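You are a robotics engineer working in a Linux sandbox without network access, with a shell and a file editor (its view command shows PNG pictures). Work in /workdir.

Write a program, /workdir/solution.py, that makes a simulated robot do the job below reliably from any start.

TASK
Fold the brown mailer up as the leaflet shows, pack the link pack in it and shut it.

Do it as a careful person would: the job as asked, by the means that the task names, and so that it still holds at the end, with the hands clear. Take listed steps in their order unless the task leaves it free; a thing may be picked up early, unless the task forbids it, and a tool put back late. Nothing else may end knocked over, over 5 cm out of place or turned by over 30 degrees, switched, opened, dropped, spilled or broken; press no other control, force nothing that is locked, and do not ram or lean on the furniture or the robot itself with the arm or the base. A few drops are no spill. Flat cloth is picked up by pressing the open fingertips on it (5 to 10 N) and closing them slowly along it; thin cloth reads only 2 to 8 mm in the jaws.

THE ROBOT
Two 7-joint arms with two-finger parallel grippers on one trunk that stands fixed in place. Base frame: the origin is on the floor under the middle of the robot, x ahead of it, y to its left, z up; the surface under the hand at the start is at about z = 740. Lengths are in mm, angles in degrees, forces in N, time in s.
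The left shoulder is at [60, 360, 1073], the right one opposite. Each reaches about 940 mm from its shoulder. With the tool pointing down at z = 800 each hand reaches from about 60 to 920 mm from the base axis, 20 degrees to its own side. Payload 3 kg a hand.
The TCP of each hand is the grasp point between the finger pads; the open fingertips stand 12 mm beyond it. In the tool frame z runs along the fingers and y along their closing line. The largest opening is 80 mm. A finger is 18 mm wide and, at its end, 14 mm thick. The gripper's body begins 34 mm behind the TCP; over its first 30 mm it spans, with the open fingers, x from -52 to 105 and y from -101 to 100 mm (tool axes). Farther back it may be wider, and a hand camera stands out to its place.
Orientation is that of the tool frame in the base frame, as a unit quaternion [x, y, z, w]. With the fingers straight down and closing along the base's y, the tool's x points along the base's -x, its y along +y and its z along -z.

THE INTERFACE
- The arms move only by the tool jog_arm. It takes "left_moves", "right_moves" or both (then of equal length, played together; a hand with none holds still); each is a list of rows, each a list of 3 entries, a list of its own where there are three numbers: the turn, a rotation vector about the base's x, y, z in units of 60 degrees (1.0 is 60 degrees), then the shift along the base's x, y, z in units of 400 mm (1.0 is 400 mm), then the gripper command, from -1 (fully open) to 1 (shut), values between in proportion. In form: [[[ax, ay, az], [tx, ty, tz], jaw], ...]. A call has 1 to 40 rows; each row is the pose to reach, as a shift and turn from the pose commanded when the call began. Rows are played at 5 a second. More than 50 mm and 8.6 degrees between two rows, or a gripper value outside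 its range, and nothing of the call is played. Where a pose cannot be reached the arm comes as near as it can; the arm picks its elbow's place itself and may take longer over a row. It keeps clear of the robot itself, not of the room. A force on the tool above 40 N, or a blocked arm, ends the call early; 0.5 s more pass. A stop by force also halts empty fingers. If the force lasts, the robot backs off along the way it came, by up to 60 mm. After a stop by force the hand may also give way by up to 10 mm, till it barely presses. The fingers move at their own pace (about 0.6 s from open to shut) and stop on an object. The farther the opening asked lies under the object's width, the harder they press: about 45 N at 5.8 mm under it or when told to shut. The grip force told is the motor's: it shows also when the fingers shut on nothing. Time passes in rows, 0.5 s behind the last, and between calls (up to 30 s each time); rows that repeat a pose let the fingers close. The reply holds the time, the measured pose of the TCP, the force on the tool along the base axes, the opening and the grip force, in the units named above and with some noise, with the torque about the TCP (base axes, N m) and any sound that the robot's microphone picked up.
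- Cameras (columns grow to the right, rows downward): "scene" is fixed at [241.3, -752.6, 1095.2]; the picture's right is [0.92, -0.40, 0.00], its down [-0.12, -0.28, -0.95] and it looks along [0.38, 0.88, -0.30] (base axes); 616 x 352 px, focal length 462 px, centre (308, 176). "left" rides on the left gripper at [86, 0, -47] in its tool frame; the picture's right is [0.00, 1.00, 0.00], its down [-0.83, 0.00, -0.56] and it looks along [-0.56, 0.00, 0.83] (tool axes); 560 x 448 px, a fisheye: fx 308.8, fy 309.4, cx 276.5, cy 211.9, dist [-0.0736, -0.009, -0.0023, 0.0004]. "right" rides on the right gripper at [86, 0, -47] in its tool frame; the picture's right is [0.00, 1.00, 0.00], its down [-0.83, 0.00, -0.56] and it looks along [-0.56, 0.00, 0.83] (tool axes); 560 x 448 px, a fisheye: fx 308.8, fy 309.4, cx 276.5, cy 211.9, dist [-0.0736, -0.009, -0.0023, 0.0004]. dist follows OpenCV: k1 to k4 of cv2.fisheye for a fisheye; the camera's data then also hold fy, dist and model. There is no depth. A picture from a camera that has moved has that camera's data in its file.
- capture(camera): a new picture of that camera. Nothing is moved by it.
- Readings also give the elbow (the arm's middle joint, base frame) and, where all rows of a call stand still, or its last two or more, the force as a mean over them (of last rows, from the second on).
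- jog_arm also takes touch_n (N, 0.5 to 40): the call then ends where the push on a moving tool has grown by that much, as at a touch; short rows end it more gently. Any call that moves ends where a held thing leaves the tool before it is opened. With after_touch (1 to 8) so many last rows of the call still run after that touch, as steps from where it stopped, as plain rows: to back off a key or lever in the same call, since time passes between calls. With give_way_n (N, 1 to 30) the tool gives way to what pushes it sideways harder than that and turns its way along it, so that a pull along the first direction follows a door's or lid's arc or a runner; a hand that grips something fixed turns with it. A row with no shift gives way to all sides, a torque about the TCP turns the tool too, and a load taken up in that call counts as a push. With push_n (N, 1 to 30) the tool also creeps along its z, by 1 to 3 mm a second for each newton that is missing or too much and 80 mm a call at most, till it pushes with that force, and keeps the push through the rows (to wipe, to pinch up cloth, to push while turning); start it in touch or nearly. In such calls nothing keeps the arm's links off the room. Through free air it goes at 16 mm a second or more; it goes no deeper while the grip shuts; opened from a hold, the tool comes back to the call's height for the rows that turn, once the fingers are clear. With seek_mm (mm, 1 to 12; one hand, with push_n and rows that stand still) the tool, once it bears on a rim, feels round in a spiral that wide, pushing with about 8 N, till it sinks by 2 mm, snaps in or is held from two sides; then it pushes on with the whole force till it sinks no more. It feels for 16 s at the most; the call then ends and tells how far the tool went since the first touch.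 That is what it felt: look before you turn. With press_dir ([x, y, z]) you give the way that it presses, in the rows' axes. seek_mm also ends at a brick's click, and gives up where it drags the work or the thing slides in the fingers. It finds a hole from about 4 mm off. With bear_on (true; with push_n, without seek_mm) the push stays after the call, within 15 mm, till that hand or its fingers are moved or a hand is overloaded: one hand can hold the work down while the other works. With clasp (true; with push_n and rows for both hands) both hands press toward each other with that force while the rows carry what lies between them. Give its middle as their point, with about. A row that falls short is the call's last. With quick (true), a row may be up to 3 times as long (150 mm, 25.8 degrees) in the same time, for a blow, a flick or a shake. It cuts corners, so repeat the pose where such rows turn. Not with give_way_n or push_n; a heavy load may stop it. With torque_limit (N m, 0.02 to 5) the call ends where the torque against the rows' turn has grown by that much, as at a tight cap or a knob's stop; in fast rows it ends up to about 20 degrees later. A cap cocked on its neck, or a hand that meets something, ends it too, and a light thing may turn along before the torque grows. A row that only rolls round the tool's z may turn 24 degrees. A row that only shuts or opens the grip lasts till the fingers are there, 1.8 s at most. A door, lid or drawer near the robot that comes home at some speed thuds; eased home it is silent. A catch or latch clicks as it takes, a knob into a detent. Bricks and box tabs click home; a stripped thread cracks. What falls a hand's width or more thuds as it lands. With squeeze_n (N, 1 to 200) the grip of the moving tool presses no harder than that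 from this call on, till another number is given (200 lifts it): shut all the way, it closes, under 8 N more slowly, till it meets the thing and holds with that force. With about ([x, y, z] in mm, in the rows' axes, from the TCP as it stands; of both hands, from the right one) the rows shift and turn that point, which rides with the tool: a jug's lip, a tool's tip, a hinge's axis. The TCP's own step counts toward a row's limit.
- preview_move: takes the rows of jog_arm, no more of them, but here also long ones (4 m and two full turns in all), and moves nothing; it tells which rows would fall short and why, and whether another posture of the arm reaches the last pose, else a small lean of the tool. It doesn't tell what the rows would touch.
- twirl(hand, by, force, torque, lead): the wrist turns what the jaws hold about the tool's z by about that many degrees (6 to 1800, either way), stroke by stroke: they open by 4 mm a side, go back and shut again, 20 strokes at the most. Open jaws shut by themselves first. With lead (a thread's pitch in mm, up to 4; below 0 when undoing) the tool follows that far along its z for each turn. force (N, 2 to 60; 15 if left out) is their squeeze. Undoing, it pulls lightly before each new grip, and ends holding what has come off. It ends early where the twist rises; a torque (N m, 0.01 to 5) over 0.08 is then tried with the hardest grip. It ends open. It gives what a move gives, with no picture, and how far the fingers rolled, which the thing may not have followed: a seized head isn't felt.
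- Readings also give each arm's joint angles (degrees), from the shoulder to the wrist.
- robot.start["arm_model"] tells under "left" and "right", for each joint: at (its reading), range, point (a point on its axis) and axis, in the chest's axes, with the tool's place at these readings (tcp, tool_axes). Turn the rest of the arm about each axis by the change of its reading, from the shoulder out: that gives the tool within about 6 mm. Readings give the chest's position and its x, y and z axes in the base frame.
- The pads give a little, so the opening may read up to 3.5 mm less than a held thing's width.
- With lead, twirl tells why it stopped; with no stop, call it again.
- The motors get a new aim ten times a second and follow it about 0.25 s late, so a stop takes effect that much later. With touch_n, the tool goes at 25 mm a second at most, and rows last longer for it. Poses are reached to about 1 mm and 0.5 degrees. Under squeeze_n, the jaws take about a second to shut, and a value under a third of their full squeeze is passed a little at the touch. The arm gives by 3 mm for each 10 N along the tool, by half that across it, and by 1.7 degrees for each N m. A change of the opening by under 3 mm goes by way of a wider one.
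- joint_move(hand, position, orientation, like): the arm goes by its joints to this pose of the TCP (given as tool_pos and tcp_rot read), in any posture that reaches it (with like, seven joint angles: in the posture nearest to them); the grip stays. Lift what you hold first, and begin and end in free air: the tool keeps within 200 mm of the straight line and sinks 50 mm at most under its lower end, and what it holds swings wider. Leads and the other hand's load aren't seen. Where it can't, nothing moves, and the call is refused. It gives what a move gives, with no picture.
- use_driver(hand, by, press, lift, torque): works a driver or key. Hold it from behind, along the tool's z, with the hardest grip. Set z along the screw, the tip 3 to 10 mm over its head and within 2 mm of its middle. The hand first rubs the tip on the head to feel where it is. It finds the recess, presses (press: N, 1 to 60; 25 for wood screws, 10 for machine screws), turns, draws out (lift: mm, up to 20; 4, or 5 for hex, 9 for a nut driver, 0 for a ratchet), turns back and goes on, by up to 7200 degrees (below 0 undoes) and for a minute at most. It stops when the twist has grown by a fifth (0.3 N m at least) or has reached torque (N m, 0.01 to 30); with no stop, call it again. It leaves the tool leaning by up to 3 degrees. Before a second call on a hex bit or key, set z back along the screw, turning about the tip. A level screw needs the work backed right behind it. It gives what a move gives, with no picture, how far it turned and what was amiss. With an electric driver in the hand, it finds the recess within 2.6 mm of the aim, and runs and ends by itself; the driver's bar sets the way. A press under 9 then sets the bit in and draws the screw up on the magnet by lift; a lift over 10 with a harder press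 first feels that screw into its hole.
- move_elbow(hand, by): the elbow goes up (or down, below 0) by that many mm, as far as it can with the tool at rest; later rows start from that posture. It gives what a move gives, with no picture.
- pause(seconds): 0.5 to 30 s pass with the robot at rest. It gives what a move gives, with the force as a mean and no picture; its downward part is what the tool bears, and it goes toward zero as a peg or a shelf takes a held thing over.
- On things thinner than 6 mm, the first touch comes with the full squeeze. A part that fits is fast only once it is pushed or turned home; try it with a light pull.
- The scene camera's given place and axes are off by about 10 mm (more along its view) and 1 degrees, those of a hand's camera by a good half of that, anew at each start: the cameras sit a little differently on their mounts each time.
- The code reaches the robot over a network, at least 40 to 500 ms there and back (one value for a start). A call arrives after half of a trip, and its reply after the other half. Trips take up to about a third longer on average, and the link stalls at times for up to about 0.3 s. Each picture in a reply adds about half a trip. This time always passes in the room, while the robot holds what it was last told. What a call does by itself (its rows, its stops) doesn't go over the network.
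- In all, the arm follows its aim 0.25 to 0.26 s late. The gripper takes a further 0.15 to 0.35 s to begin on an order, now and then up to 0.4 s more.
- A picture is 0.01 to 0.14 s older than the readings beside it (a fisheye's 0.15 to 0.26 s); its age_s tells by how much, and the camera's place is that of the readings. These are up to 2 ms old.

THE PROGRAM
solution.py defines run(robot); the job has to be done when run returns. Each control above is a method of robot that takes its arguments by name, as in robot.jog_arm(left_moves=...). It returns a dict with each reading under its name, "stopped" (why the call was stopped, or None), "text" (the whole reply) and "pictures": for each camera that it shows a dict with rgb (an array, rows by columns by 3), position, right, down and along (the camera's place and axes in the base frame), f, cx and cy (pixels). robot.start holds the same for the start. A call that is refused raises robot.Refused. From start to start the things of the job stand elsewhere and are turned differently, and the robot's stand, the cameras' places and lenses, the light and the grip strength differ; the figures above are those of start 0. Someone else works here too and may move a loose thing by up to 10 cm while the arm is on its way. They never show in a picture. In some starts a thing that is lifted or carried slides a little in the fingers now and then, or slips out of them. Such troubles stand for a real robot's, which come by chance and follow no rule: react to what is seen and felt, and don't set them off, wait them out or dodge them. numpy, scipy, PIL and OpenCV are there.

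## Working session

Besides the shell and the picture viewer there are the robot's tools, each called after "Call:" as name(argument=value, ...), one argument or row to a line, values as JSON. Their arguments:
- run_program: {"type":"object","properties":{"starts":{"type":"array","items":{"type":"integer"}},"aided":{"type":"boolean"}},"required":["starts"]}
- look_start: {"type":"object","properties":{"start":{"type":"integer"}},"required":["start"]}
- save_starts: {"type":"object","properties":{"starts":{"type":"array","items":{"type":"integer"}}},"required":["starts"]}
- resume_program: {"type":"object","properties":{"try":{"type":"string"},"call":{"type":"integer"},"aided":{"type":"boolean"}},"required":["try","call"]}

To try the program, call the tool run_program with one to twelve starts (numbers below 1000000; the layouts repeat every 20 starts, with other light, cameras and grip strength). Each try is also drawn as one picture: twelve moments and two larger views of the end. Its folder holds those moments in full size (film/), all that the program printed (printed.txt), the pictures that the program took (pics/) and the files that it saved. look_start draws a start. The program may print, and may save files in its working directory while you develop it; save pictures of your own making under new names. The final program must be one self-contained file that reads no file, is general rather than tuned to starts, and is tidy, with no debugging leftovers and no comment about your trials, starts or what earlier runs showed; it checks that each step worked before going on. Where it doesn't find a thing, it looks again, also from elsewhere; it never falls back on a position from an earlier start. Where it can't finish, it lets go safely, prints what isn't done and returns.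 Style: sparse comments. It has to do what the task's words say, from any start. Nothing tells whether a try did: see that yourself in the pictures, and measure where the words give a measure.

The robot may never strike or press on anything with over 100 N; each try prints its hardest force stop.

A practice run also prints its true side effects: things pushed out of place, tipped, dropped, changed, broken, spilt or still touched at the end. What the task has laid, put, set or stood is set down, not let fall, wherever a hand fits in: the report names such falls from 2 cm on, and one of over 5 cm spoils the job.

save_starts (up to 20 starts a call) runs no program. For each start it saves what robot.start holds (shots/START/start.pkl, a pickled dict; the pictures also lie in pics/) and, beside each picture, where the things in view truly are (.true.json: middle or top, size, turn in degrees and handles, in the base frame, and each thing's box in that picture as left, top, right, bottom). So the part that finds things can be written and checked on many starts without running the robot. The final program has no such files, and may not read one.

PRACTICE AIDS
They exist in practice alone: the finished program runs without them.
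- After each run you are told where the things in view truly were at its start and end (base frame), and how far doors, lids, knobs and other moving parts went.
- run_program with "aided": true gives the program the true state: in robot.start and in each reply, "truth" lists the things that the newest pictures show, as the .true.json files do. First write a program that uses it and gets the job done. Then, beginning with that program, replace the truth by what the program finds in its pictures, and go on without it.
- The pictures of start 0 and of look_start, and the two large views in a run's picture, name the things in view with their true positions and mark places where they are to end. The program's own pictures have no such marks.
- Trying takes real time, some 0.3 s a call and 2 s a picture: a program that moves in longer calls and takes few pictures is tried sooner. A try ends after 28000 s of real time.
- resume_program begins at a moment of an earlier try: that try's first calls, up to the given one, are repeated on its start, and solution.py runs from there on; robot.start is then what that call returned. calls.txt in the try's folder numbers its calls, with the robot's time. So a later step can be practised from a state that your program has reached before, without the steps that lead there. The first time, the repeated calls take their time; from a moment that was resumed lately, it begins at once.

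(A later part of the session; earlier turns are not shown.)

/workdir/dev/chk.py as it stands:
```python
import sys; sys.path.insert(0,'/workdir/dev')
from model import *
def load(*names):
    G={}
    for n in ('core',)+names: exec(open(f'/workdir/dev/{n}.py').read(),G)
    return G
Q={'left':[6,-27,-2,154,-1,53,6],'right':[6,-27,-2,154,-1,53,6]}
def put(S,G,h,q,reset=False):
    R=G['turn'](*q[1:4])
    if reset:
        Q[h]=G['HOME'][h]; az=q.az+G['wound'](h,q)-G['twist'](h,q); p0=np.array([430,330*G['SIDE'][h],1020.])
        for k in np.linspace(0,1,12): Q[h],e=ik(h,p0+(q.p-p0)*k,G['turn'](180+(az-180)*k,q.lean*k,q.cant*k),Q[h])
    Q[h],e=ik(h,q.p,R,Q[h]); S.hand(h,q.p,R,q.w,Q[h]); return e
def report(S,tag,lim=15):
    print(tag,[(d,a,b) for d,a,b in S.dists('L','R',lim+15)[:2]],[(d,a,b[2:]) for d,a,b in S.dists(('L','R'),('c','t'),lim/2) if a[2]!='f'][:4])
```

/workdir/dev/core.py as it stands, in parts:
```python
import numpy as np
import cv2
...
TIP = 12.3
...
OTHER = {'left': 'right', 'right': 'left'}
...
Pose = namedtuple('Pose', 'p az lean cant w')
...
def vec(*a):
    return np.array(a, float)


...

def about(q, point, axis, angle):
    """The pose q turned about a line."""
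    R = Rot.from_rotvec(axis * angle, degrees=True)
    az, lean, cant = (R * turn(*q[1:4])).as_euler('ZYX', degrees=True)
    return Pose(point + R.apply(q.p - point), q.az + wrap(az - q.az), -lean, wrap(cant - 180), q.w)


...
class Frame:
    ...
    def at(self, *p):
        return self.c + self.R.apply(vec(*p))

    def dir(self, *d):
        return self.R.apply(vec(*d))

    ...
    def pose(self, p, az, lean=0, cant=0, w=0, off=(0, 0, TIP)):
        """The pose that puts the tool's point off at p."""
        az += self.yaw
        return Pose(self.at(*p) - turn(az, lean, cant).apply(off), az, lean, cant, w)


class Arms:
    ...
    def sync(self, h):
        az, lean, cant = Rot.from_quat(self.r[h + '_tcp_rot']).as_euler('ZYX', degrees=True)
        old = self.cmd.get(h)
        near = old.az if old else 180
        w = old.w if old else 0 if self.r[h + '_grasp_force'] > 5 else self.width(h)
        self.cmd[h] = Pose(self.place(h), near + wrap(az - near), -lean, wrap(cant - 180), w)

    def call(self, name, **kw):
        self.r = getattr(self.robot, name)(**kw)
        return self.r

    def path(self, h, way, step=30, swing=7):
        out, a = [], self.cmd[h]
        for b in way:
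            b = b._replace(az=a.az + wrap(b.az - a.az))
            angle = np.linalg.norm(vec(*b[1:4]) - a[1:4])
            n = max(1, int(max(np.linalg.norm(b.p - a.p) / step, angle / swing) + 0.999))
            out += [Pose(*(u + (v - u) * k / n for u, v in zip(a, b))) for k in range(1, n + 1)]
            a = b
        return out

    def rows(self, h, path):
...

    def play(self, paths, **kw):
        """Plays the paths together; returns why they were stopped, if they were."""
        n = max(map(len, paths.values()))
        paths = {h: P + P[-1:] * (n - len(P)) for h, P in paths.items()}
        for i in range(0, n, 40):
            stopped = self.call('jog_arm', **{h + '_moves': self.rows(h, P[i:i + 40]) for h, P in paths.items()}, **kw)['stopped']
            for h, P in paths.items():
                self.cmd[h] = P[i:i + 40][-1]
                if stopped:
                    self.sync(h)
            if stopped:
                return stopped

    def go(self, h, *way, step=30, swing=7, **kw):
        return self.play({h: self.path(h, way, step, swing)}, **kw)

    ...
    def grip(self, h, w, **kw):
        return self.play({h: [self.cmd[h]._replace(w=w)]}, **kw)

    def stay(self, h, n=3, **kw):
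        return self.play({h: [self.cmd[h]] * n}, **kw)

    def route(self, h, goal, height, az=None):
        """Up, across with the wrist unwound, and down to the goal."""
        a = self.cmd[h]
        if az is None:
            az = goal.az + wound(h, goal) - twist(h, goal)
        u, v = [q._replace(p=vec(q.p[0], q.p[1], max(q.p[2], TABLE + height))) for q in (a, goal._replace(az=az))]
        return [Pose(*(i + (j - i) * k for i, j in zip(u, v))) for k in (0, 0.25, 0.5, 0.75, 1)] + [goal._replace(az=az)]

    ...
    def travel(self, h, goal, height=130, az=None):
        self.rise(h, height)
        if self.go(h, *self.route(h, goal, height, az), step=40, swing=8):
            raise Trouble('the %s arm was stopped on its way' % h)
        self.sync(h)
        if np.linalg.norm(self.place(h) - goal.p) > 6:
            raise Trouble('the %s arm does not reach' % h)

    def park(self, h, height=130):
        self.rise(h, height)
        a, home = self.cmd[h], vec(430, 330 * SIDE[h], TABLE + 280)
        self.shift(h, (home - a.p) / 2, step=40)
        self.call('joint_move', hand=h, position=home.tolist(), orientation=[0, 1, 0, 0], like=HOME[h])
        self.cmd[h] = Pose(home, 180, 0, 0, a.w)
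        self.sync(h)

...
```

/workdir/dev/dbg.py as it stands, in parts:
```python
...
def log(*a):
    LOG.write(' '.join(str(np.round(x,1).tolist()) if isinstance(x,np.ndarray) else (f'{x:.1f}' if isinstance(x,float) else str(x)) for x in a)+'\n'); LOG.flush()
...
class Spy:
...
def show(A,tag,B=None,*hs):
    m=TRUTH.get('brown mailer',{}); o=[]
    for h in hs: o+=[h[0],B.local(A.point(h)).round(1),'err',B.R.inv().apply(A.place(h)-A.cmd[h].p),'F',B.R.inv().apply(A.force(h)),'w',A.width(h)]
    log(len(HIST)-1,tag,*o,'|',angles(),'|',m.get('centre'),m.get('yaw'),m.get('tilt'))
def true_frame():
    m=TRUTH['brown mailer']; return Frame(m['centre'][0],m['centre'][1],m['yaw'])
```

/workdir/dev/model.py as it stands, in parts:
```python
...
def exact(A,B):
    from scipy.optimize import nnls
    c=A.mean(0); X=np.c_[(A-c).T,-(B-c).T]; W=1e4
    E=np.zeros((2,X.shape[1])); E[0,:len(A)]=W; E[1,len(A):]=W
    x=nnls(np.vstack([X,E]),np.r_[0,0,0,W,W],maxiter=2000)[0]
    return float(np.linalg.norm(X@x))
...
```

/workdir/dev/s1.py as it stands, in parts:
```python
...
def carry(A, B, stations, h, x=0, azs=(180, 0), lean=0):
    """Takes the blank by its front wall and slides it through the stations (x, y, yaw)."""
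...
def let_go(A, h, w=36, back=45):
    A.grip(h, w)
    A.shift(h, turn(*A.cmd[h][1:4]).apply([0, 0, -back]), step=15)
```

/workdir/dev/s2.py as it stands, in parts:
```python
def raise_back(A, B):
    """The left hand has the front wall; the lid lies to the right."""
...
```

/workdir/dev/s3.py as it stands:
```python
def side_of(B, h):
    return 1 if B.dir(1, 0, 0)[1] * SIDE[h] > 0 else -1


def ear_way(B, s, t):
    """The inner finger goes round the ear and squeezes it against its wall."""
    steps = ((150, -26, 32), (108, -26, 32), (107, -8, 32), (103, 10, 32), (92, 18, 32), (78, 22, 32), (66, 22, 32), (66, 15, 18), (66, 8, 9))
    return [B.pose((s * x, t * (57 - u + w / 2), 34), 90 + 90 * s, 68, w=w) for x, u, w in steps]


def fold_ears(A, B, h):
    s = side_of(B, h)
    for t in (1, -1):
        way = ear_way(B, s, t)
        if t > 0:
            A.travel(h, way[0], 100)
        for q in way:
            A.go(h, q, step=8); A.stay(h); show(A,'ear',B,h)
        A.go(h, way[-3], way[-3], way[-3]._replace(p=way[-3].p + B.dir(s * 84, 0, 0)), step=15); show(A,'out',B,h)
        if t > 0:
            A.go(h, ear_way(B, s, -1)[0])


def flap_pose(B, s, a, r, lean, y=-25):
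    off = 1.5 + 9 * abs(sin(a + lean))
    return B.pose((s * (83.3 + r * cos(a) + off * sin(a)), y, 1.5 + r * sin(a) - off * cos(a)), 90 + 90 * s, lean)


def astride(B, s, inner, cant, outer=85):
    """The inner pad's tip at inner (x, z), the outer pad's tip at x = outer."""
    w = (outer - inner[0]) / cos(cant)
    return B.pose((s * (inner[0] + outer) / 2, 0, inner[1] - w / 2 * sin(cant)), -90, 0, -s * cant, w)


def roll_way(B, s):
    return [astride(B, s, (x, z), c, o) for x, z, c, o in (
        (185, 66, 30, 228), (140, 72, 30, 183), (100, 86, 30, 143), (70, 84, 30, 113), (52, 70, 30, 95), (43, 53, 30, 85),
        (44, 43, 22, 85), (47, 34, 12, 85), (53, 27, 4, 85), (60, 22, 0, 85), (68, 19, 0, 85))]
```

```bash
cd /workdir; python3 - <<'E'
import pickle,numpy as np,glob
H=pickle.load(open(sorted(glob.glob('/workdir/runs/*'))[-1]+'/hist.pkl','rb'))
for i in range(0,5):
    r=H[i]; print(i,r['tag'],[(t['name'][13:],t.get('now')) for t in r['truth'] if 'back wall' in t['name'] or t['name'].endswith('lid')])
H=pickle.load(open('/workdir/runs/029_start16/hist.pkl','rb'))
for i in range(47,58):
    r=H[i]; print(i,r['tag'],r['right_tool_pos'],r['left_tool_pos'],[(t['name'][13:],t.get('now')) for t in r['truth'] if 'back wall' in t['name'] or t['name'].endswith('lid')])
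E
./mont - 'film/*' 4 0.5 ':8'; ls runs/031_start16/film
```

```text
0 start [('lid', 1.2), ('back wall', 58.1)]
1 capture [('lid', 1.2), ('back wall', 58.1)]
2 jog_arm [('back wall', 58.1), ('lid', 1.2)]
3 jog_arm [('back wall', 58.1), ('lid', 1.2)]
4 jog_arm [('back wall', 57.3), ('lid', 0.8)]
47 jog_arm [467.1, -121.5, 775.7] [307.5, -92.0, 754.8] [('back wall', 139.2), ('lid', -5.8)]
48 jog_arm [467.1, -121.0, 775.2] [307.5, -92.0, 754.8] [('back wall', 140.6), ('lid', -5.4)]
49 jog_arm [465.7, -200.6, 855.7] [307.4, -92.1, 754.9] [('back wall', 132.1), ('lid', 2.7)]
50 jog_arm [467.1, -262.3, 856.3] [307.4, -92.1, 754.9] [('back wall', 132.1), ('lid', 2.7)]
51 jog_arm [467.8, -261.7, 870.0] [307.4, -92.1, 754.9] [('back wall', 132.0), ('lid', 2.7)]
52 jog_arm [449.4, -295.3, 944.8] [307.4, -92.1, 754.9] [('back wall', 131.9), ('lid', 2.8)]
53 joint_move [430.4, -330.1, 1020.2] [307.4, -92.2, 754.9] [('back wall', 131.8), ('lid', 2.8)]
54 jog_arm [430.8, -330.5, 1019.9] [307.1, -91.1, 858.8] [('lid', 1.4), ('back wall', 80.0)]
55 jog_arm [430.9, -330.1, 1019.9] [368.8, 120.5, 938.5] [('lid', 1.4), ('back wall', 80.0)]
56 joint_move [430.9, -329.9, 1019.9] [430.6, 329.3, 1020.2] [('lid', 1.4), ('back wall', 80.0)]
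57 capture [430.9, -329.9, 1019.9] [430.6, 329.3, 1020.2] [('lid', 1.4), ('back wall', 80.0)]
/workdir/runs/031_start16 8
00_168s.png
01_168s.png
02_169s.png
03_179s.png
04_190s.png
05_201s.png
06_201s.png
07_212s.png
08_224s.png
09_238s.png
10_245s.png
11_245s.png
```

View /workdir/runs/031_start16/film.png

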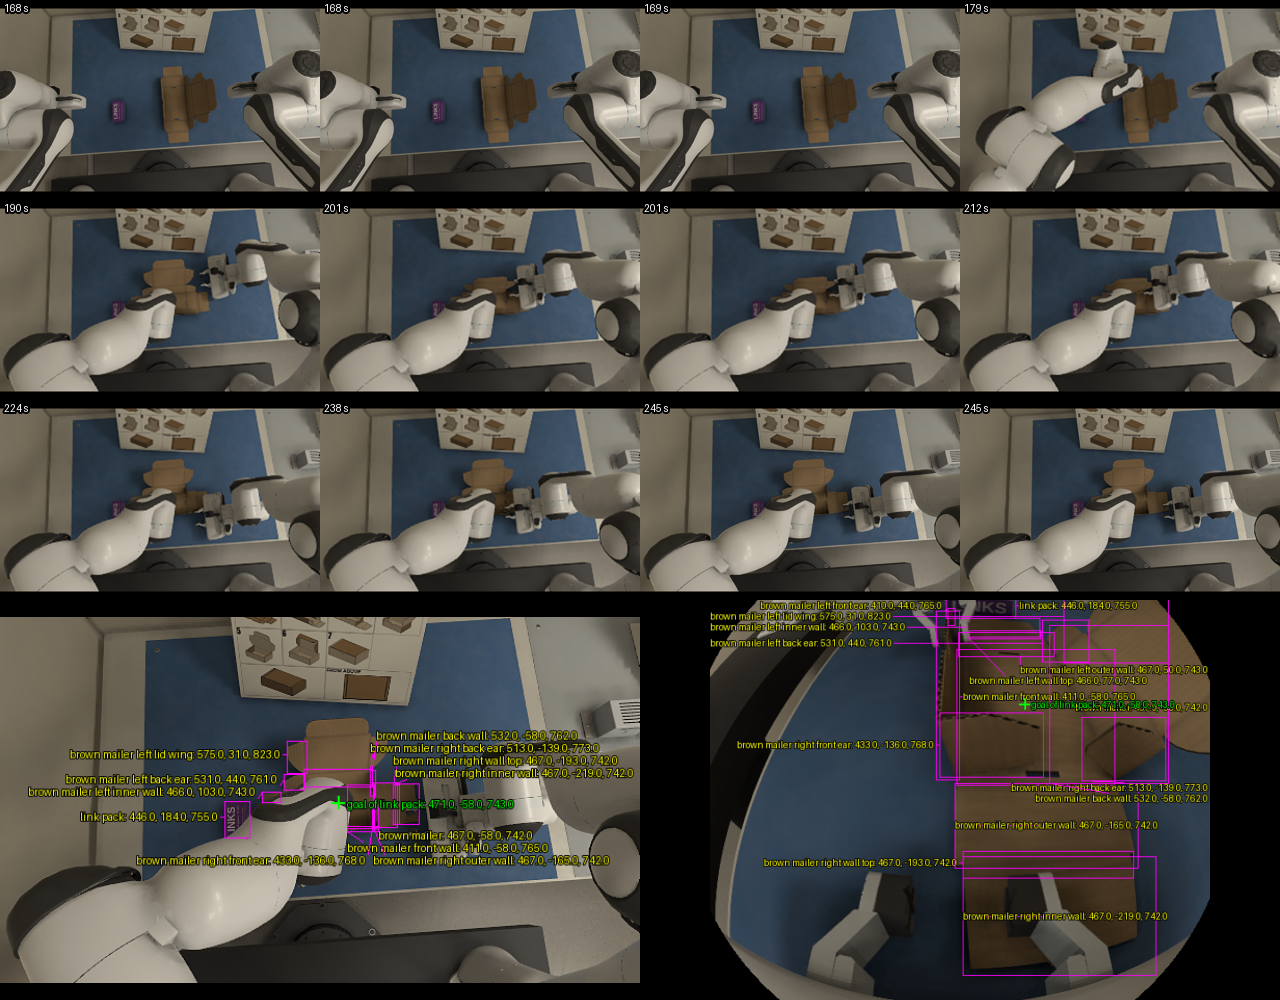

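```bash
cd /workdir
python3 - <<'E'
s=open('dev/s3.py').read()
s=s.replace("(150, -26, 32), (108, -26, 32), (107, -8, 32)","(150, -36, 32), (110, -36, 32), (108, -8, 32)")
s=s.replace("""        for q in way:
            A.go(h, q, step=8); A.stay(h); show(A,'ear',B,h)
""","""        A.go(h, *way[:2], step=15)
        A.go(h, *way[2:], step=5); A.stay(h, 4); show(A,'ear',B,h)
""")
s+='''

def roll_side(A, B, h):
    g, s = OTHER[h], side_of(B, h)
    low = A.cmd[g]
    high = about(low, B.at(0, -51.5, 0), B.dir(1, 0, 0), 14)
    az, edge = 90 + 90 * s, (9, 0, TIP)
    A.travel(h, B.pose((s * 215, -25, 16), az, 50, off=edge), 40)
    A.go(g, high._replace(p=high.p + vec(0, 0, 30)), step=5, swing=3); show(A,'tilted',B,g)
    A.go(h, B.pose((s * 174, -25, 16), az, 50, off=edge), step=10)
    A.go(g, low._replace(p=low.p - vec(0, 0, 3)), step=5, swing=3); show(A,'lowered',B,g,h)
    for a, r in ((20, 90), (35, 85), (50, 70), (65, 50), (80, 42), (88, 42)):
        A.go(h, flap_pose(B, s, a, r, 50), step=8); A.stay(h); show(A,a,B,h,g)
    A.go(h, flap_pose(B, s, 45, 55, 50), flap_pose(B, s, 15, 120, 50), step=12); show(A,'left',B,h)
    way = roll_way(B, s)
    A.go(h, way[0]._replace(p=way[0].p + B.dir(s * 20, 0, 20)), step=15)
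    A.sync(h)
    for q in way:
        A.go(h, q, step=6, swing=3); A.stay(h); show(A,'roll',B,h,g)
'''
open('dev/s3.py','w').write(s)
E
cat > dev/e15.py <<'E'
def run(robot):
    A=Arms(Spy(robot)); A.robot.capture(camera='scene'); B=true_frame()
    B=carry(A,B,[(B.c[0],-90,B.yaw),(B.c[0],-90,180)],'left')
    raise_back(A,B); A.robot.capture(camera='scene'); B=true_frame()
    B=carry(A,B,[(B.c[0],-60,-90)],'left',-48,(180,),-25)
    fold_ears(A,B,'right'); A.robot.capture(camera='scene'); show(A,'end')
    roll_side(A,true_frame(),'right'); A.robot.capture(camera='scene'); A.robot.capture(camera='right')
E
./mk core dbg s1 s2 s3 e15
```

```text
(no output)
```

Call:
resume_program(
  try="026_start16",
  call=26,
  aided=true,
)

```text
start 16: the program ran to its end; ended at 284 s after 117 calls; force stops 1, the hardest at 40 N; side effects: mailer front is still touched; mailer right side is still touched; mailer right inner is still touched; picture: runs/032_start16/film.png
truly, at the start (base frame, mm): brown mailer middle [464.0, -106.0, 741.0], turned -148.0 degrees; link pack middle [446.0, 184.0, 755.0], turned -1.0 degrees; brown mailer inside top [466.0, -109.0, 743.0], turned -148.0 degrees; brown mailer right lid wing middle [468.0, -281.0, 741.0], turned to 0.0 degrees (shut 90.0, open 0.0); brown mailer tuck flap middle [580.0, -293.0, 741.0], turned to -0.0 degrees (shut 90.0, open 0.0); brown mailer lid middle [543.0, -233.0, 741.0], turned to -0.0 degrees (shut 90.0, open 0.0); brown mailer right back ear middle [416.0, -222.0, 741.0], turned to 0.0 degrees (shut 90.0, open 0.0); brown mailer back wall middle [504.0, -170.0, 741.0], turned to -0.0 degrees (shut 90.0, open 0.0); brown mailer left lid wing middle [619.0, -187.0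, 741.0], turned to 0.0 degrees (shut 90.0, open 0.0); brown mailer right outer wall middle [373.0, -162.0, 741.0], turned to -0.0 degrees (shut 90.0, open 0.0); brown mailer right wall top middle [350.0, -177.0, 741.0], turned to -0.0 degrees (shut 90.0, open 0.0); brown mailer left back ear middle [590.0, -115.0, 741.0], turned to 0.0 degrees (shut 90.0, open 0.0); brown mailer right inner wall middle [327.0, -191.0, 741.0], turned to 0.0 degrees (shut 90.0, open 0.0); brown mailer left front ear middle [512.0, 11.0, 741.0], turned to -0.0 degrees (shut 90.0, open 0.0); brown mailer left outer wall middle [556.0, -49.0, 741.0], turned to -0.0 degrees (shut 90.0, open 0.0); brown mailer right front ear middle [339.0, -96.0, 741.0], turned to -0.0 degrees (shut 90.0, open 0.0)
truly, at the end (base frame, mm): brown mailer middle [469.0, -57.0, 741.0], turned -89.0 degrees; link pack middle [446.0, 184.0, 755.0], turned -1.0 degrees; brown mailer inside top [473.0, -57.0, 743.0], turned -89.0 degrees; brown mailer right wall top middle [471.0, -138.0, 793.0], turned to 24.8 degrees (shut 90.0, open 0.0); brown mailer right inner wall middle [471.0, -121.0, 778.0], turned to 113.6 degrees (shut 90.0, open 0.0); brown mailer right outer wall middle [471.0, -140.0, 766.0], turned to 90.7 degrees (shut 90.0, open 0.0); brown mailer right front ear middle [437.0, -137.0, 768.0], turned to 91.9 degrees (shut 90.0, open 0.0); brown mailer right back ear middle [511.0, -135.0, 771.0], turned to 92.2 degrees (shut 90.0, open 0.0); brown mailer left front ear middle [411.0, 44.0, 764.0], turned to -2.4 degrees (shut 90.0, open 0.0); brown mailer front wall middle [413.0, -58.0, 765.0], turned to 79.1 degrees (shut 90.0, open 0.0); brown mailer left outer wall middle [468.0, 51.0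, 742.0], turned to 0.8 degrees (shut 90.0, open 0.0); brown mailer right lid wing middle [561.0, -144.0, 833.0], turned to 0.1 degrees (shut 90.0, open 0.0); brown mailer back wall middle [530.0, -56.0, 764.0], turned to 67.5 degrees (shut 90.0, open 0.0); brown mailer left wall top middle [467.0, 78.0, 742.0], turned to -0.0 degrees (shut 90.0, open 0.0); brown mailer left inner wall middle [467.0, 104.0, 743.0], turned to -0.0 degrees (shut 90.0, open 0.0); brown mailer lid middle [559.0, -55.0, 832.0], turned to -0.4 degrees (shut 90.0, open 0.0)
truly, parts that move: brown mailer right lid wing turns from 90 (shut) to 0 (open) degrees: 0 at the start, 0 to 0.1 on the way, 0.1 at the end; brown mailer tuck flap turns from 90 (shut) to 0 (open) degrees: -0 at the start, -0 to 3.1 on the way, 1.2 at the end; brown mailer lid turns from 90 (shut) to 0 (open) degrees: -0 at the start, -0.5 to 12.3 on the way, -0.4 at the end; brown mailer right back ear turns from 90 (shut) to 0 (open) degrees: 0 at the start, -12.6 to 105.1 on the way, 92.2 at the end; brown mailer back wall turns from 90 (shut) to 0 (open) degrees: -0 at the start, -0 to 142.4 on the way, 67.5 at the end; brown mailer left lid wing turns from 90 (shut) to 0 (open) degrees: 0 at the start, 0 to 0.1 on the way, 0.1 at the end; brown mailer right outer wall turns from 90 (shut) to 0 (open) degrees: -0 at the start, -2.1 to 93.3 on the way, 90.7 at the end; brown mailer right wall top turns from 90 (shut) to 0 (open) degrees: -0 at the start, -0.4 to 33.7 on the way, 24.8 at the end
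```

```bash
cd /workdir; ./lg | tail -n +22 | sed -E 's/lfe=-[0-9] //; s/err \[[^]]*\] //g' | cut -c1-230; ./clr - 20 30
```

```text
42 124 r [-0.0, 30.3, 38.2] F [0.2, 2.7, 0.1] w 0.0 | bw=119 fw=77 rfe=-2 | [469.0, -87.0, 742.0] -180.0 0
44 135 r [0.5, 26.4, 32.9] F [-0.2, 2.3, 4.3] w 0.0 | bw=129 fw=77 rfe=-2 | [469.0, -87.0, 741.0] -180.0 0
46 142 r [0.4, 23.8, 29.7] F [-0.1, 3.3, 2.9] w 0.0 | bw=135 fw=77 rfe=-2 | [469.0, -87.0, 741.0] -180.0 0
48 148 r [0.4, 22.2, 27.9] F [-1.6, 5.0, 7.0] w 0.0 | bw=139 fw=77 lbe=-6 rbe=-6 rfe=-2 | [469.0, -87.0, 741.0] -180.0 0
50 153 r [0.3, 20.9, 26.9] F [3.1, 5.3, 9.4] w 0.0 | bw=142 fw=77 lbe=-13 rbe=-13 rfe=-2 | [469.0, -87.0, 741.0] -180.0 0
58 back done | bw=81 fw=77 rfe=-2 | [469.0, -87.0, 742.0] -180.0 0
62 pinch l [-48.5, -56.7, 27.2] F [-0.5, -0.2, 0.2] w 2.7 | bw=80 fw=79 rfe=-2 | [469.0, -87.0, 742.0] -180.0 0
63 carried l [-47.2, -57.2, 27.8] F [-0.3, -0.2, 0.2] w 2.7 | bw=80 fw=79 rfe=-2 | [468.0, -61.0, 742.0] -90.0 0
67 ear r [69.4, 54.6, 33.5] F [6.9, 2.2, -0.2] w 10.1 | bw=93 fw=81 rbe=105 rfe=-2 | [472.0, -52.0, 743.0] -85.0 1
68 out r [149.5, 52.2, 33.9] F [0.5, 0.3, 0.3] w 31.6 | bw=75 fw=79 rbe=59 rfe=-2 | [468.0, -61.0, 742.0] -90.0 1
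72 ear r [66.2, -53.3, 33.6] F [0.5, -3.0, -0.6] w 9.5 | bw=74 fw=78 rbe=59 rfe=166 | [470.0, -59.0, 742.0] -88.0 1
73 out r [150.0, -49.9, 34.1] F [0.5, 0.4, 0.5] w 32.6 | bw=74 fw=79 rbe=59 rfe=92 | [468.0, -60.0, 742.0] -90.0 0
74 end | bw=74 fw=79 rbe=59 rfe=92 | [468.0, -60.0, 742.0] -90.0 0
77 tilted l [-47.0, -62.7, 56.0] F [-0.8, -0.3, -0.8] w 2.6 | bw=74 fw=55 rbe=59 rfe=92 | [467.0, -60.0, 763.0] -90.0 10
79 lowered l [-46.8, -56.4, 27.0] F [-1.1, -2.7, 7.8] w 2.6 r [180.7, -23.8, 8.2] F [-0.1, -0.6, -0.3] w 0.0 | bw=74 fw=79 rbe=59 rfe=92 riw=4 row=8 rwt=4 | [468.0, -61.0, 742.0] -90.0 0
81 20 r [173.2, -24.0, 22.1] F [3.9, -0.1, 1.5] w 0.0 l [-46.9, -56.3, 26.9] F [-1.4, -0.7, 7.0] w 2.6 | bw=74 fw=79 rbe=59 rfe=92 riw=10 row=11 rwt=11 | [468.0, -60.0, 741.0] -90.0 0
83 35 r [159.9, -24.6, 39.7] F [0.5, -0.5, -1.1] w 0.0 l [-47.8, -56.3, 26.8] F [-3.4, -1.3, 7.4] w 2.6 | bw=74 fw=79 rbe=59 rfe=92 riw=7 row=28 rwt=8 | [469.0, -60.0, 742.0] -90.0 0
85 50 r [136.6, -25.8, 46.7] F [1.2, -0.0, -0.3] w 0.0 l [-47.8, -56.2, 26.8] F [-2.4, 0.0, 6.3] w 2.6 | bw=68 fw=79 rbe=66 rfe=92 riw=5 row=46 rwt=6 | [469.0, -60.0, 742.0] -90.0 0
87 65 r [114.5, -25.3, 42.7] F [5.0, -1.0, 5.0] w 0.0 l [-47.8, -56.2, 26.8] F [-1.8, -1.2, 6.3] w 2.6 | bw=67 fw=79 rbe=76 rfe=92 row=63 | [469.0, -60.0, 741.0] -90.0 0
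89 80 r [99.2, -24.8, 40.3] F [1.5, -1.0, 0.1] w 0.0 l [-47.9, -56.1, 26.8] F [-2.4, -0.4, 6.5] w 2.6 | bw=67 fw=79 rbe=84 rfe=92 row=79 | [469.0, -60.0, 741.0] -90.0 0
91 88 r [92.9, -24.7, 42.2] F [2.4, 0.1, -0.5] w 0.0 l [-47.8, -56.1, 26.8] F [-1.7, -1.0, 6.8] w 2.6 | bw=67 fw=79 rbe=88 rfe=92 row=87 | [469.0, -60.0, 742.0] -90.0 0
92 left r [202.8, -24.7, 22.3] F [0.1, 0.6, -0.1] w 0.0 | bw=67 fw=79 rbe=64 rfe=92 row=44 | [469.0, -60.0, 742.0] -90.0 0
95 roll r [206.2, -0.6, 53.2] F [0.2, 0.7, -0.2] w 49.6 l [-47.5, -56.1, 26.6] F [-1.6, -0.8, 9.1] w 2.6 | bw=67 fw=79 rbe=64 rfe=92 row=44 | [469.0, -60.0, 742.0] -90.0 0
97 roll r [160.4, -0.2, 60.4] F [1.6, -0.4, 4.0] w 49.7 l [-47.5, -56.1, 26.6] F [-1.1, -0.5, 6.8] w 2.6 | bw=67 fw=79 rbe=59 rfe=92 riw=40 row=30 rwt=24 | [469.0, -60.0, 741.0] -90.0 0
99 roll r [121.2, 0.5, 74.8] F [0.4, -0.3, 2.3] w 49.7 l [-47.5, -56.1, 26.6] F [-0.1, 0.1, 6.0] w 2.6 | bw=66 fw=79 rbe=74 rfe=92 riw=37 row=59 rwt=20 | [469.0, -60.0, 741.0] -90.0 0
101 roll r [90.9, 0.3, 72.0] F [0.6, 0.1, 1.6] w 49.9 l [-47.4, -56.1, 26.6] F [-0.8, -0.4, 7.2] w 2.6 | bw=66 fw=79 rbe=84 rfe=92 riw=37 row=79 rwt=19 | [469.0, -60.0, 741.0] -90.0 0
103 roll r [74.2, -0.4, 57.9] F [-0.5, 0.8, 2.3] w 49.9 l [-47.4, -56.1, 26.6] F [-1.5, -1.1, 5.2] w 2.6 | bw=66 fw=79 rbe=88 rfe=92 riw=44 row=88 rwt=25 | [469.0, -60.0, 741.0] -90.0 0
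105 roll r [63.9, 0.2, 41.8] F [-1.1, -0.1, 2.5] w 48.9 l [-47.4, -56.1, 26.6] F [-0.7, -0.1, 6.8] w 2.6 | bw=66 fw=79 rbe=94 rfe=92 riw=59 row=91 rwt=34 | [469.0, -60.0, 741.0] -90.0 0
107 roll r [64.7, 0.4, 37.7] F [2.4, -0.8, 0.9] w 42.7 l [-47.8, -56.0, 26.5] F [-1.7, -0.7, 6.3] w 2.6 | bw=67 fw=79 rbe=93 rfe=92 riw=78 row=90 rwt=29 | [469.0, -60.0, 741.0] -90.0 0
  STOP 109 stopped in row 2 (right hand): the held thing left the tool; the commanded pose is now the measured one
109 roll r [65.4, 0.9, 38.1] F [-0.0, -1.4, 2.1] w 53.7 l [-48.1, -55.7, 26.6] F [-0.5, 0.4, -1.6] w 2.6 | bw=67 fw=79 rbe=88 rfe=92 riw=75 row=88 rwt=28 | [469.0, -59.0, 742.0] -89.0 0
111 roll r [65.7, 0.8, 37.7] F [2.8, -1.5, 2.1] w 35.8 l [-48.3, -55.3, 26.7] F [-2.4, 0.1, 0.4] w 2.6 | bw=67 fw=79 rbe=96 rfe=99 riw=84 row=92 rwt=28 | [469.0, -58.0, 742.0] -89.0 0
113 roll r [67.6, 1.0, 37.0] F [6.9, 1.3, -0.5] w 26.4 l [-49.4, -55.5, 26.8] F [-6.5, -0.8, 0.2] w 2.6 | bw=67 fw=79 rbe=99 rfe=107 riw=99 row=93 rwt=26 | [470.0, -57.0, 742.0] -89.0 0
115 roll r [71.3, 1.0, 35.4] F [4.8, 1.5, 3.6] w 21.2 l [-49.5, -55.5, 26.6] F [-6.3, -1.0, 0.2] w 2.6 | bw=67 fw=79 rbe=92 rfe=92 riw=114 row=91 rwt=25 | [469.0, -57.0, 741.0] -89.0 0
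65.5:R:body-right back ear -4.4; 65.5:R:bbox-right wall top 2.1; 65.5:R:bbox-right back ear -1.2; 65.5:R:body-right lid wing 3.8; 67:R:cam-right lid wing 0.5; 67:L:body-left lid wing 7.8; 67:R:stalk-right lid wing 9.4; 67:L:body-lid 9.4; 67.5:R:bbox-right inner wall 0.5; 70.5:R:bbox-right outer wall 4.1; 70.5:R:body-right front ear -4.3; 70.5:R:bbox-right front ear -2.3; 78:R:bbox-t:table 3.8
```

```bash
cd /workdir; python3 - <<'E'
import pickle,numpy as np,glob
from scipy.spatial.transform import Rotation as Rot
H=pickle.load(open(sorted(glob.glob('/workdir/runs/*'))[-1]+'/hist.pkl','rb'))
for i,r in enumerate(H):
    if r.get('stopped') and r['tag']=='jog_arm': print(i,r['stopped'][:200])
for i in range(103,116):
    r=H[i]; print(i,r['right_tool_pos'],Rot.from_quat(r['right_tcp_rot']).as_euler('ZYX',degrees=True).round(),r['right_joint angles'],r['right_grip_width'],r['right_grasp_force'],np.round(np.array(r['kw']['right_moves'][-1][1])*400,1),r['time'])
E
./view - 115 '180,5;230,30;270,10' 3 1.1; ./clr - 40 104
```

```text
17 stopped in row 7 (left hand): the force on the tool changed by as much as was asked; the commanded pose now lies on the row's line, as far along as the tool got
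22 stopped in row 13 (right hand): the force on the tool passed its limit at 40 N (the readings are from after the stop); the commanded pose is now the measured one
25 stopped in row 5 (left hand): the force on the tool changed by as much as was asked; the commanded pose now lies on the row's line, as far along as the tool got
109 stopped in row 2 (right hand): the held thing left the tool; the commanded pose is now the measured one
103 [467.6, -140.4, 808.6] [180.  -0. 150.] [8.8, 18.2, 17.4, 142.3, 73.2, 22.7, -44.3] 49.9 0.9 [0. 0. 0.] 262.4
104 [468.2, -130.1, 792.4] [180.  -0. 150.] [9.2, 21.8, 18.4, 140.2, 76.2, 20.9, -47.1] 48.9 0.6 [  0.    9.5 -16.7] 264.5
105 [468.2, -130.1, 792.4] [180.  -0. 150.] [9.2, 21.8, 18.4, 140.2, 76.2, 20.9, -47.1] 48.9 0.2 [0. 0. 0.] 265.8
106 [468.6, -129.3, 789.3] [180.  -0. 156.] [67.4, 27.0, -37.6, 138.7, 85.5, 36.0, -44.0] 44.4 1.3 [ 0.   1.  -5.4] 269.2
107 [468.4, -129.8, 788.9] [180.   0. 155.] [67.2, 26.9, -37.4, 138.8, 86.0, 36.0, -44.6] 42.7 2.2 [0. 0. 0.] 270.6
108 [468.5, -129.6, 788.8] [180.   0. 155.] [67.2, 26.9, -37.3, 138.8, 86.1, 36.0, -44.7] 42.5 2.3 [ 0.   0.6 -4.1] 272.2
109 [468.9, -130.5, 789.3] [180.   0. 155.] [67.1, 26.8, -37.4, 138.9, 85.9, 35.9, -44.8] 53.7 0.4 [0. 0. 0.] 273.6
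110 [469.0, -130.5, 788.4] [180.   0. 156.] [67.1, 27.0, -37.4, 138.8, 85.9, 35.9, -44.8] 38.1 2.3 [ -0.9   0.6 -11.1] 275.0
111 [468.8, -130.7, 788.9] [180.   0. 156.] [67.3, 26.8, -37.4, 138.9, 85.7, 35.5, -44.6] 35.8 2.4 [0. 0. 0.] 277.3
112 [469.4, -132.4, 788.4] [180.   0. 156.] [67.1, 27.0, -37.4, 138.8, 85.3, 35.5, -44.4] 26.7 8.6 [ 0.  -2.6 -3.9] 278.4
113 [469.0, -132.6, 788.2] [180.   0. 156.] [67.2, 27.0, -37.4, 138.9, 85.4, 35.4, -44.3] 26.4 7.5 [0. 0. 0.] 279.8
114 [469.0, -136.2, 786.6] [-180.    0.  156.] [66.6, 27.0, -37.3, 139.1, 86.2, 35.7, -45.7] 21.2 14.7 [ 0. -4. -3.] 281.3
115 [469.0, -136.3, 786.6] [-180.    0.  156.] [66.6, 27.0, -37.3, 139.1, 86.2, 35.7, -45.7] 21.2 14.4 [0. 0. 0.] 282.6
115 LR [(45.9, 'L:bbox', 'R:body'), (49.5, 'L:l5', 'R:l5')] [(-1.0, 'L:f-', 'c:front wall'), (-0.6, 'R:f+', 'c:right inner wall'), (-0.6, 'R:f-', 'c:right outer wall'), (0.4, 'L:f+', 'c:front wall')]
108:L:body-front wall 11.8; 109:L:body-left front ear 13.8
```

View /workdir/dev/t.png

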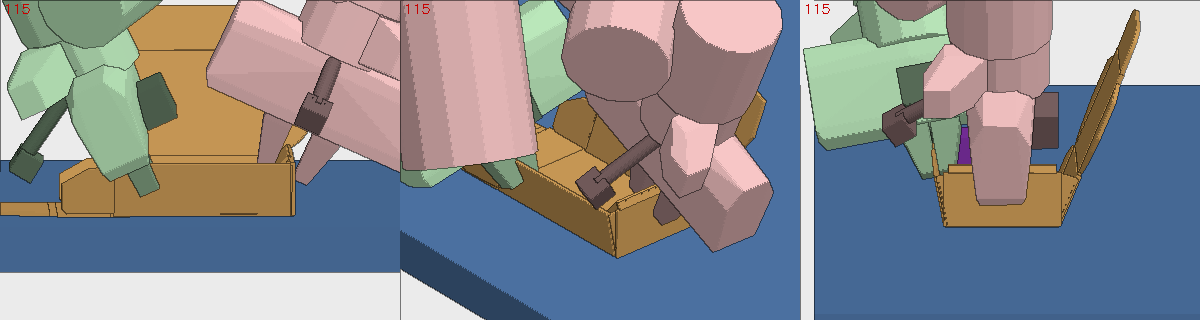

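```bash
cd /workdir
python3 - <<'E'
c=open('dev/core.py').read()
c=c.replace("import numpy as np","import re\nimport numpy as np")
c=c.replace("out += [Pose(*(u + (v - u) * k / n for u, v in zip(a, b))) for k in range(1, n + 1)]","out += [mix(a, b, k / n) for k in range(1, n + 1)]")
c=c.replace("[Pose(*(i + (j - i) * k for i, j in zip(u, v))) for k in (0, 0.25, 0.5, 0.75, 1)]","[mix(u, v, k) for k in (0, 0.25, 0.5, 0.75, 1)]")
c=c.replace("def about(","""def mix(a, b, k):
    return Pose(*(u + (v - u) * k for u, v in zip(a[:4], b)), b.w)


def about(""")
a=c.index("    def play("); b=c.index("    def go(")
c=c[:a]+'''    def play(self, paths, **kw):
        """Plays the paths together; returns why they were stopped, if they were."""
        n, i = max(map(len, paths.values())), 0
        paths = {h: P + P[-1:] * (n - len(P)) for h, P in paths.items()}
        while i < n:
            stopped = self.call('jog_arm', **{h + '_moves': self.rows(h, P[i:i + 40]) for h, P in paths.items()}, **kw)['stopped']
            for h, P in paths.items():
                self.cmd[h] = P[i:i + 40][-1]
                if stopped:
                    self.sync(h)
            if stopped and 'left the tool' not in stopped:
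                return stopped
            i += int(re.search(r'row (\\d+)', stopped).group(1)) if stopped else 40

'''+c[b:]
open('dev/core.py','w').write(c)
s=open('dev/s3.py').read()
a=s.index("def ear_way"); b=s.index("def flap_pose")
s=s[:a]+'''def ear_pose(B, s, t, x, u, w=32):
    """The inner pad lies u inside the wall that carries the ear."""
    return B.pose((s * x, t * (57 - u + w / 2), 34), 90 + 90 * s, 68, w=w)


def fold_ears(A, B, h):
    """The inner finger goes round each ear and squeezes it against its wall."""
    s = side_of(B, h)
    A.travel(h, ear_pose(B, s, 1, 150, -36), 100)
    for t, give in ((1, 7), (-1, 0)):
        A.go(h, ear_pose(B, s, t, 150, -36), ear_pose(B, s, t, 110, -36), step=15)
        for x, u in ((108, -8), (103, 12), (92, 22), (83, 26), (80, 20 - give), (66, 20 - give)):
            A.go(h, ear_pose(B, s, t, x, u), step=5); show(A,'ear',B,h)
        A.grip(h, 9); A.stay(h); show(A,'squeezed',B,h)
        A.grip(h, 32)
        A.go(h, ear_pose(B, s, t, 80, 20 - give), ear_pose(B, s, t, 150, 15), step=15); show(A,'out',B,h)


'''+s[b:]
a=s.index("def astride"); b=s.index("def roll_side")
s=s[:a]+'''def astride(B, s, x, z, cant, w=48):
    """The outer pad's tip lies at x, z."""
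    return B.pose((s * x, 0, z), -90, 0, -s * cant, w, off=(0, -s * w / 2, TIP))


'''+s[b:]
a=s.index("    way = roll_way")
s=s[:a]+'''    A.go(h, astride(B, s, 230, 60, 34), step=15)
    A.sync(h)
    for x, z in ((190, 52), (150, 62), (115, 60), (95, 44), (86, 26)):
        A.go(h, astride(B, s, x, z, 34), step=6); show(A,'roll',B,h,g)
    let_go(A, g)
    A.park(g, 100); show(A,'free',B,h)
    for z, cant in ((25, 26), (24, 18), (23, 10), (21, 3), (14, 0)):
        A.go(h, astride(B, s, 86, z, cant), step=3, swing=3); show(A,'roll',B,h)
    for w in (36, 26, 20, 15, 10, 5):
        A.grip(h, w); A.stay(h); show(A,'shut',B,h); log(A.r[h+'_grasp_force'])
    let_go(A, h, 40, 60); show(A,'done',B,h)
'''
open('dev/s3.py','w').write(s)
E
cat > dev/e15.py <<'E'
def run(robot):
    A=Arms(Spy(robot)); A.robot.capture(camera='scene'); B=true_frame()
    B=carry(A,B,[(B.c[0],-60,-90)],'left',-48,(180,),-25)
    fold_ears(A,B,'right'); A.robot.capture(camera='scene'); show(A,'end')
    roll_side(A,true_frame(),'right'); A.robot.capture(camera='scene'); A.robot.capture(camera='right')
E
python3 - <<'E'
import sys; sys.path.insert(0,'/workdir/dev')
from chk import *
G=load('s1','s2','s3'); B=G['Frame'](0,0,0)
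for s in(1,-1):
    q=G['astride'](B,s,86,26,34); R=G['turn'](*q[1:4]); print([(q.p+R.apply([0,y,12.3])).round() for y in(24,-24)])
E
./mk core dbg s1 s2 s3 e15
```

```text
[array([ 46.,  -0., 793.]), array([ 86.,   0., 766.])]
[array([-86.,   0., 766.]), array([-46.,   0., 793.])]
```

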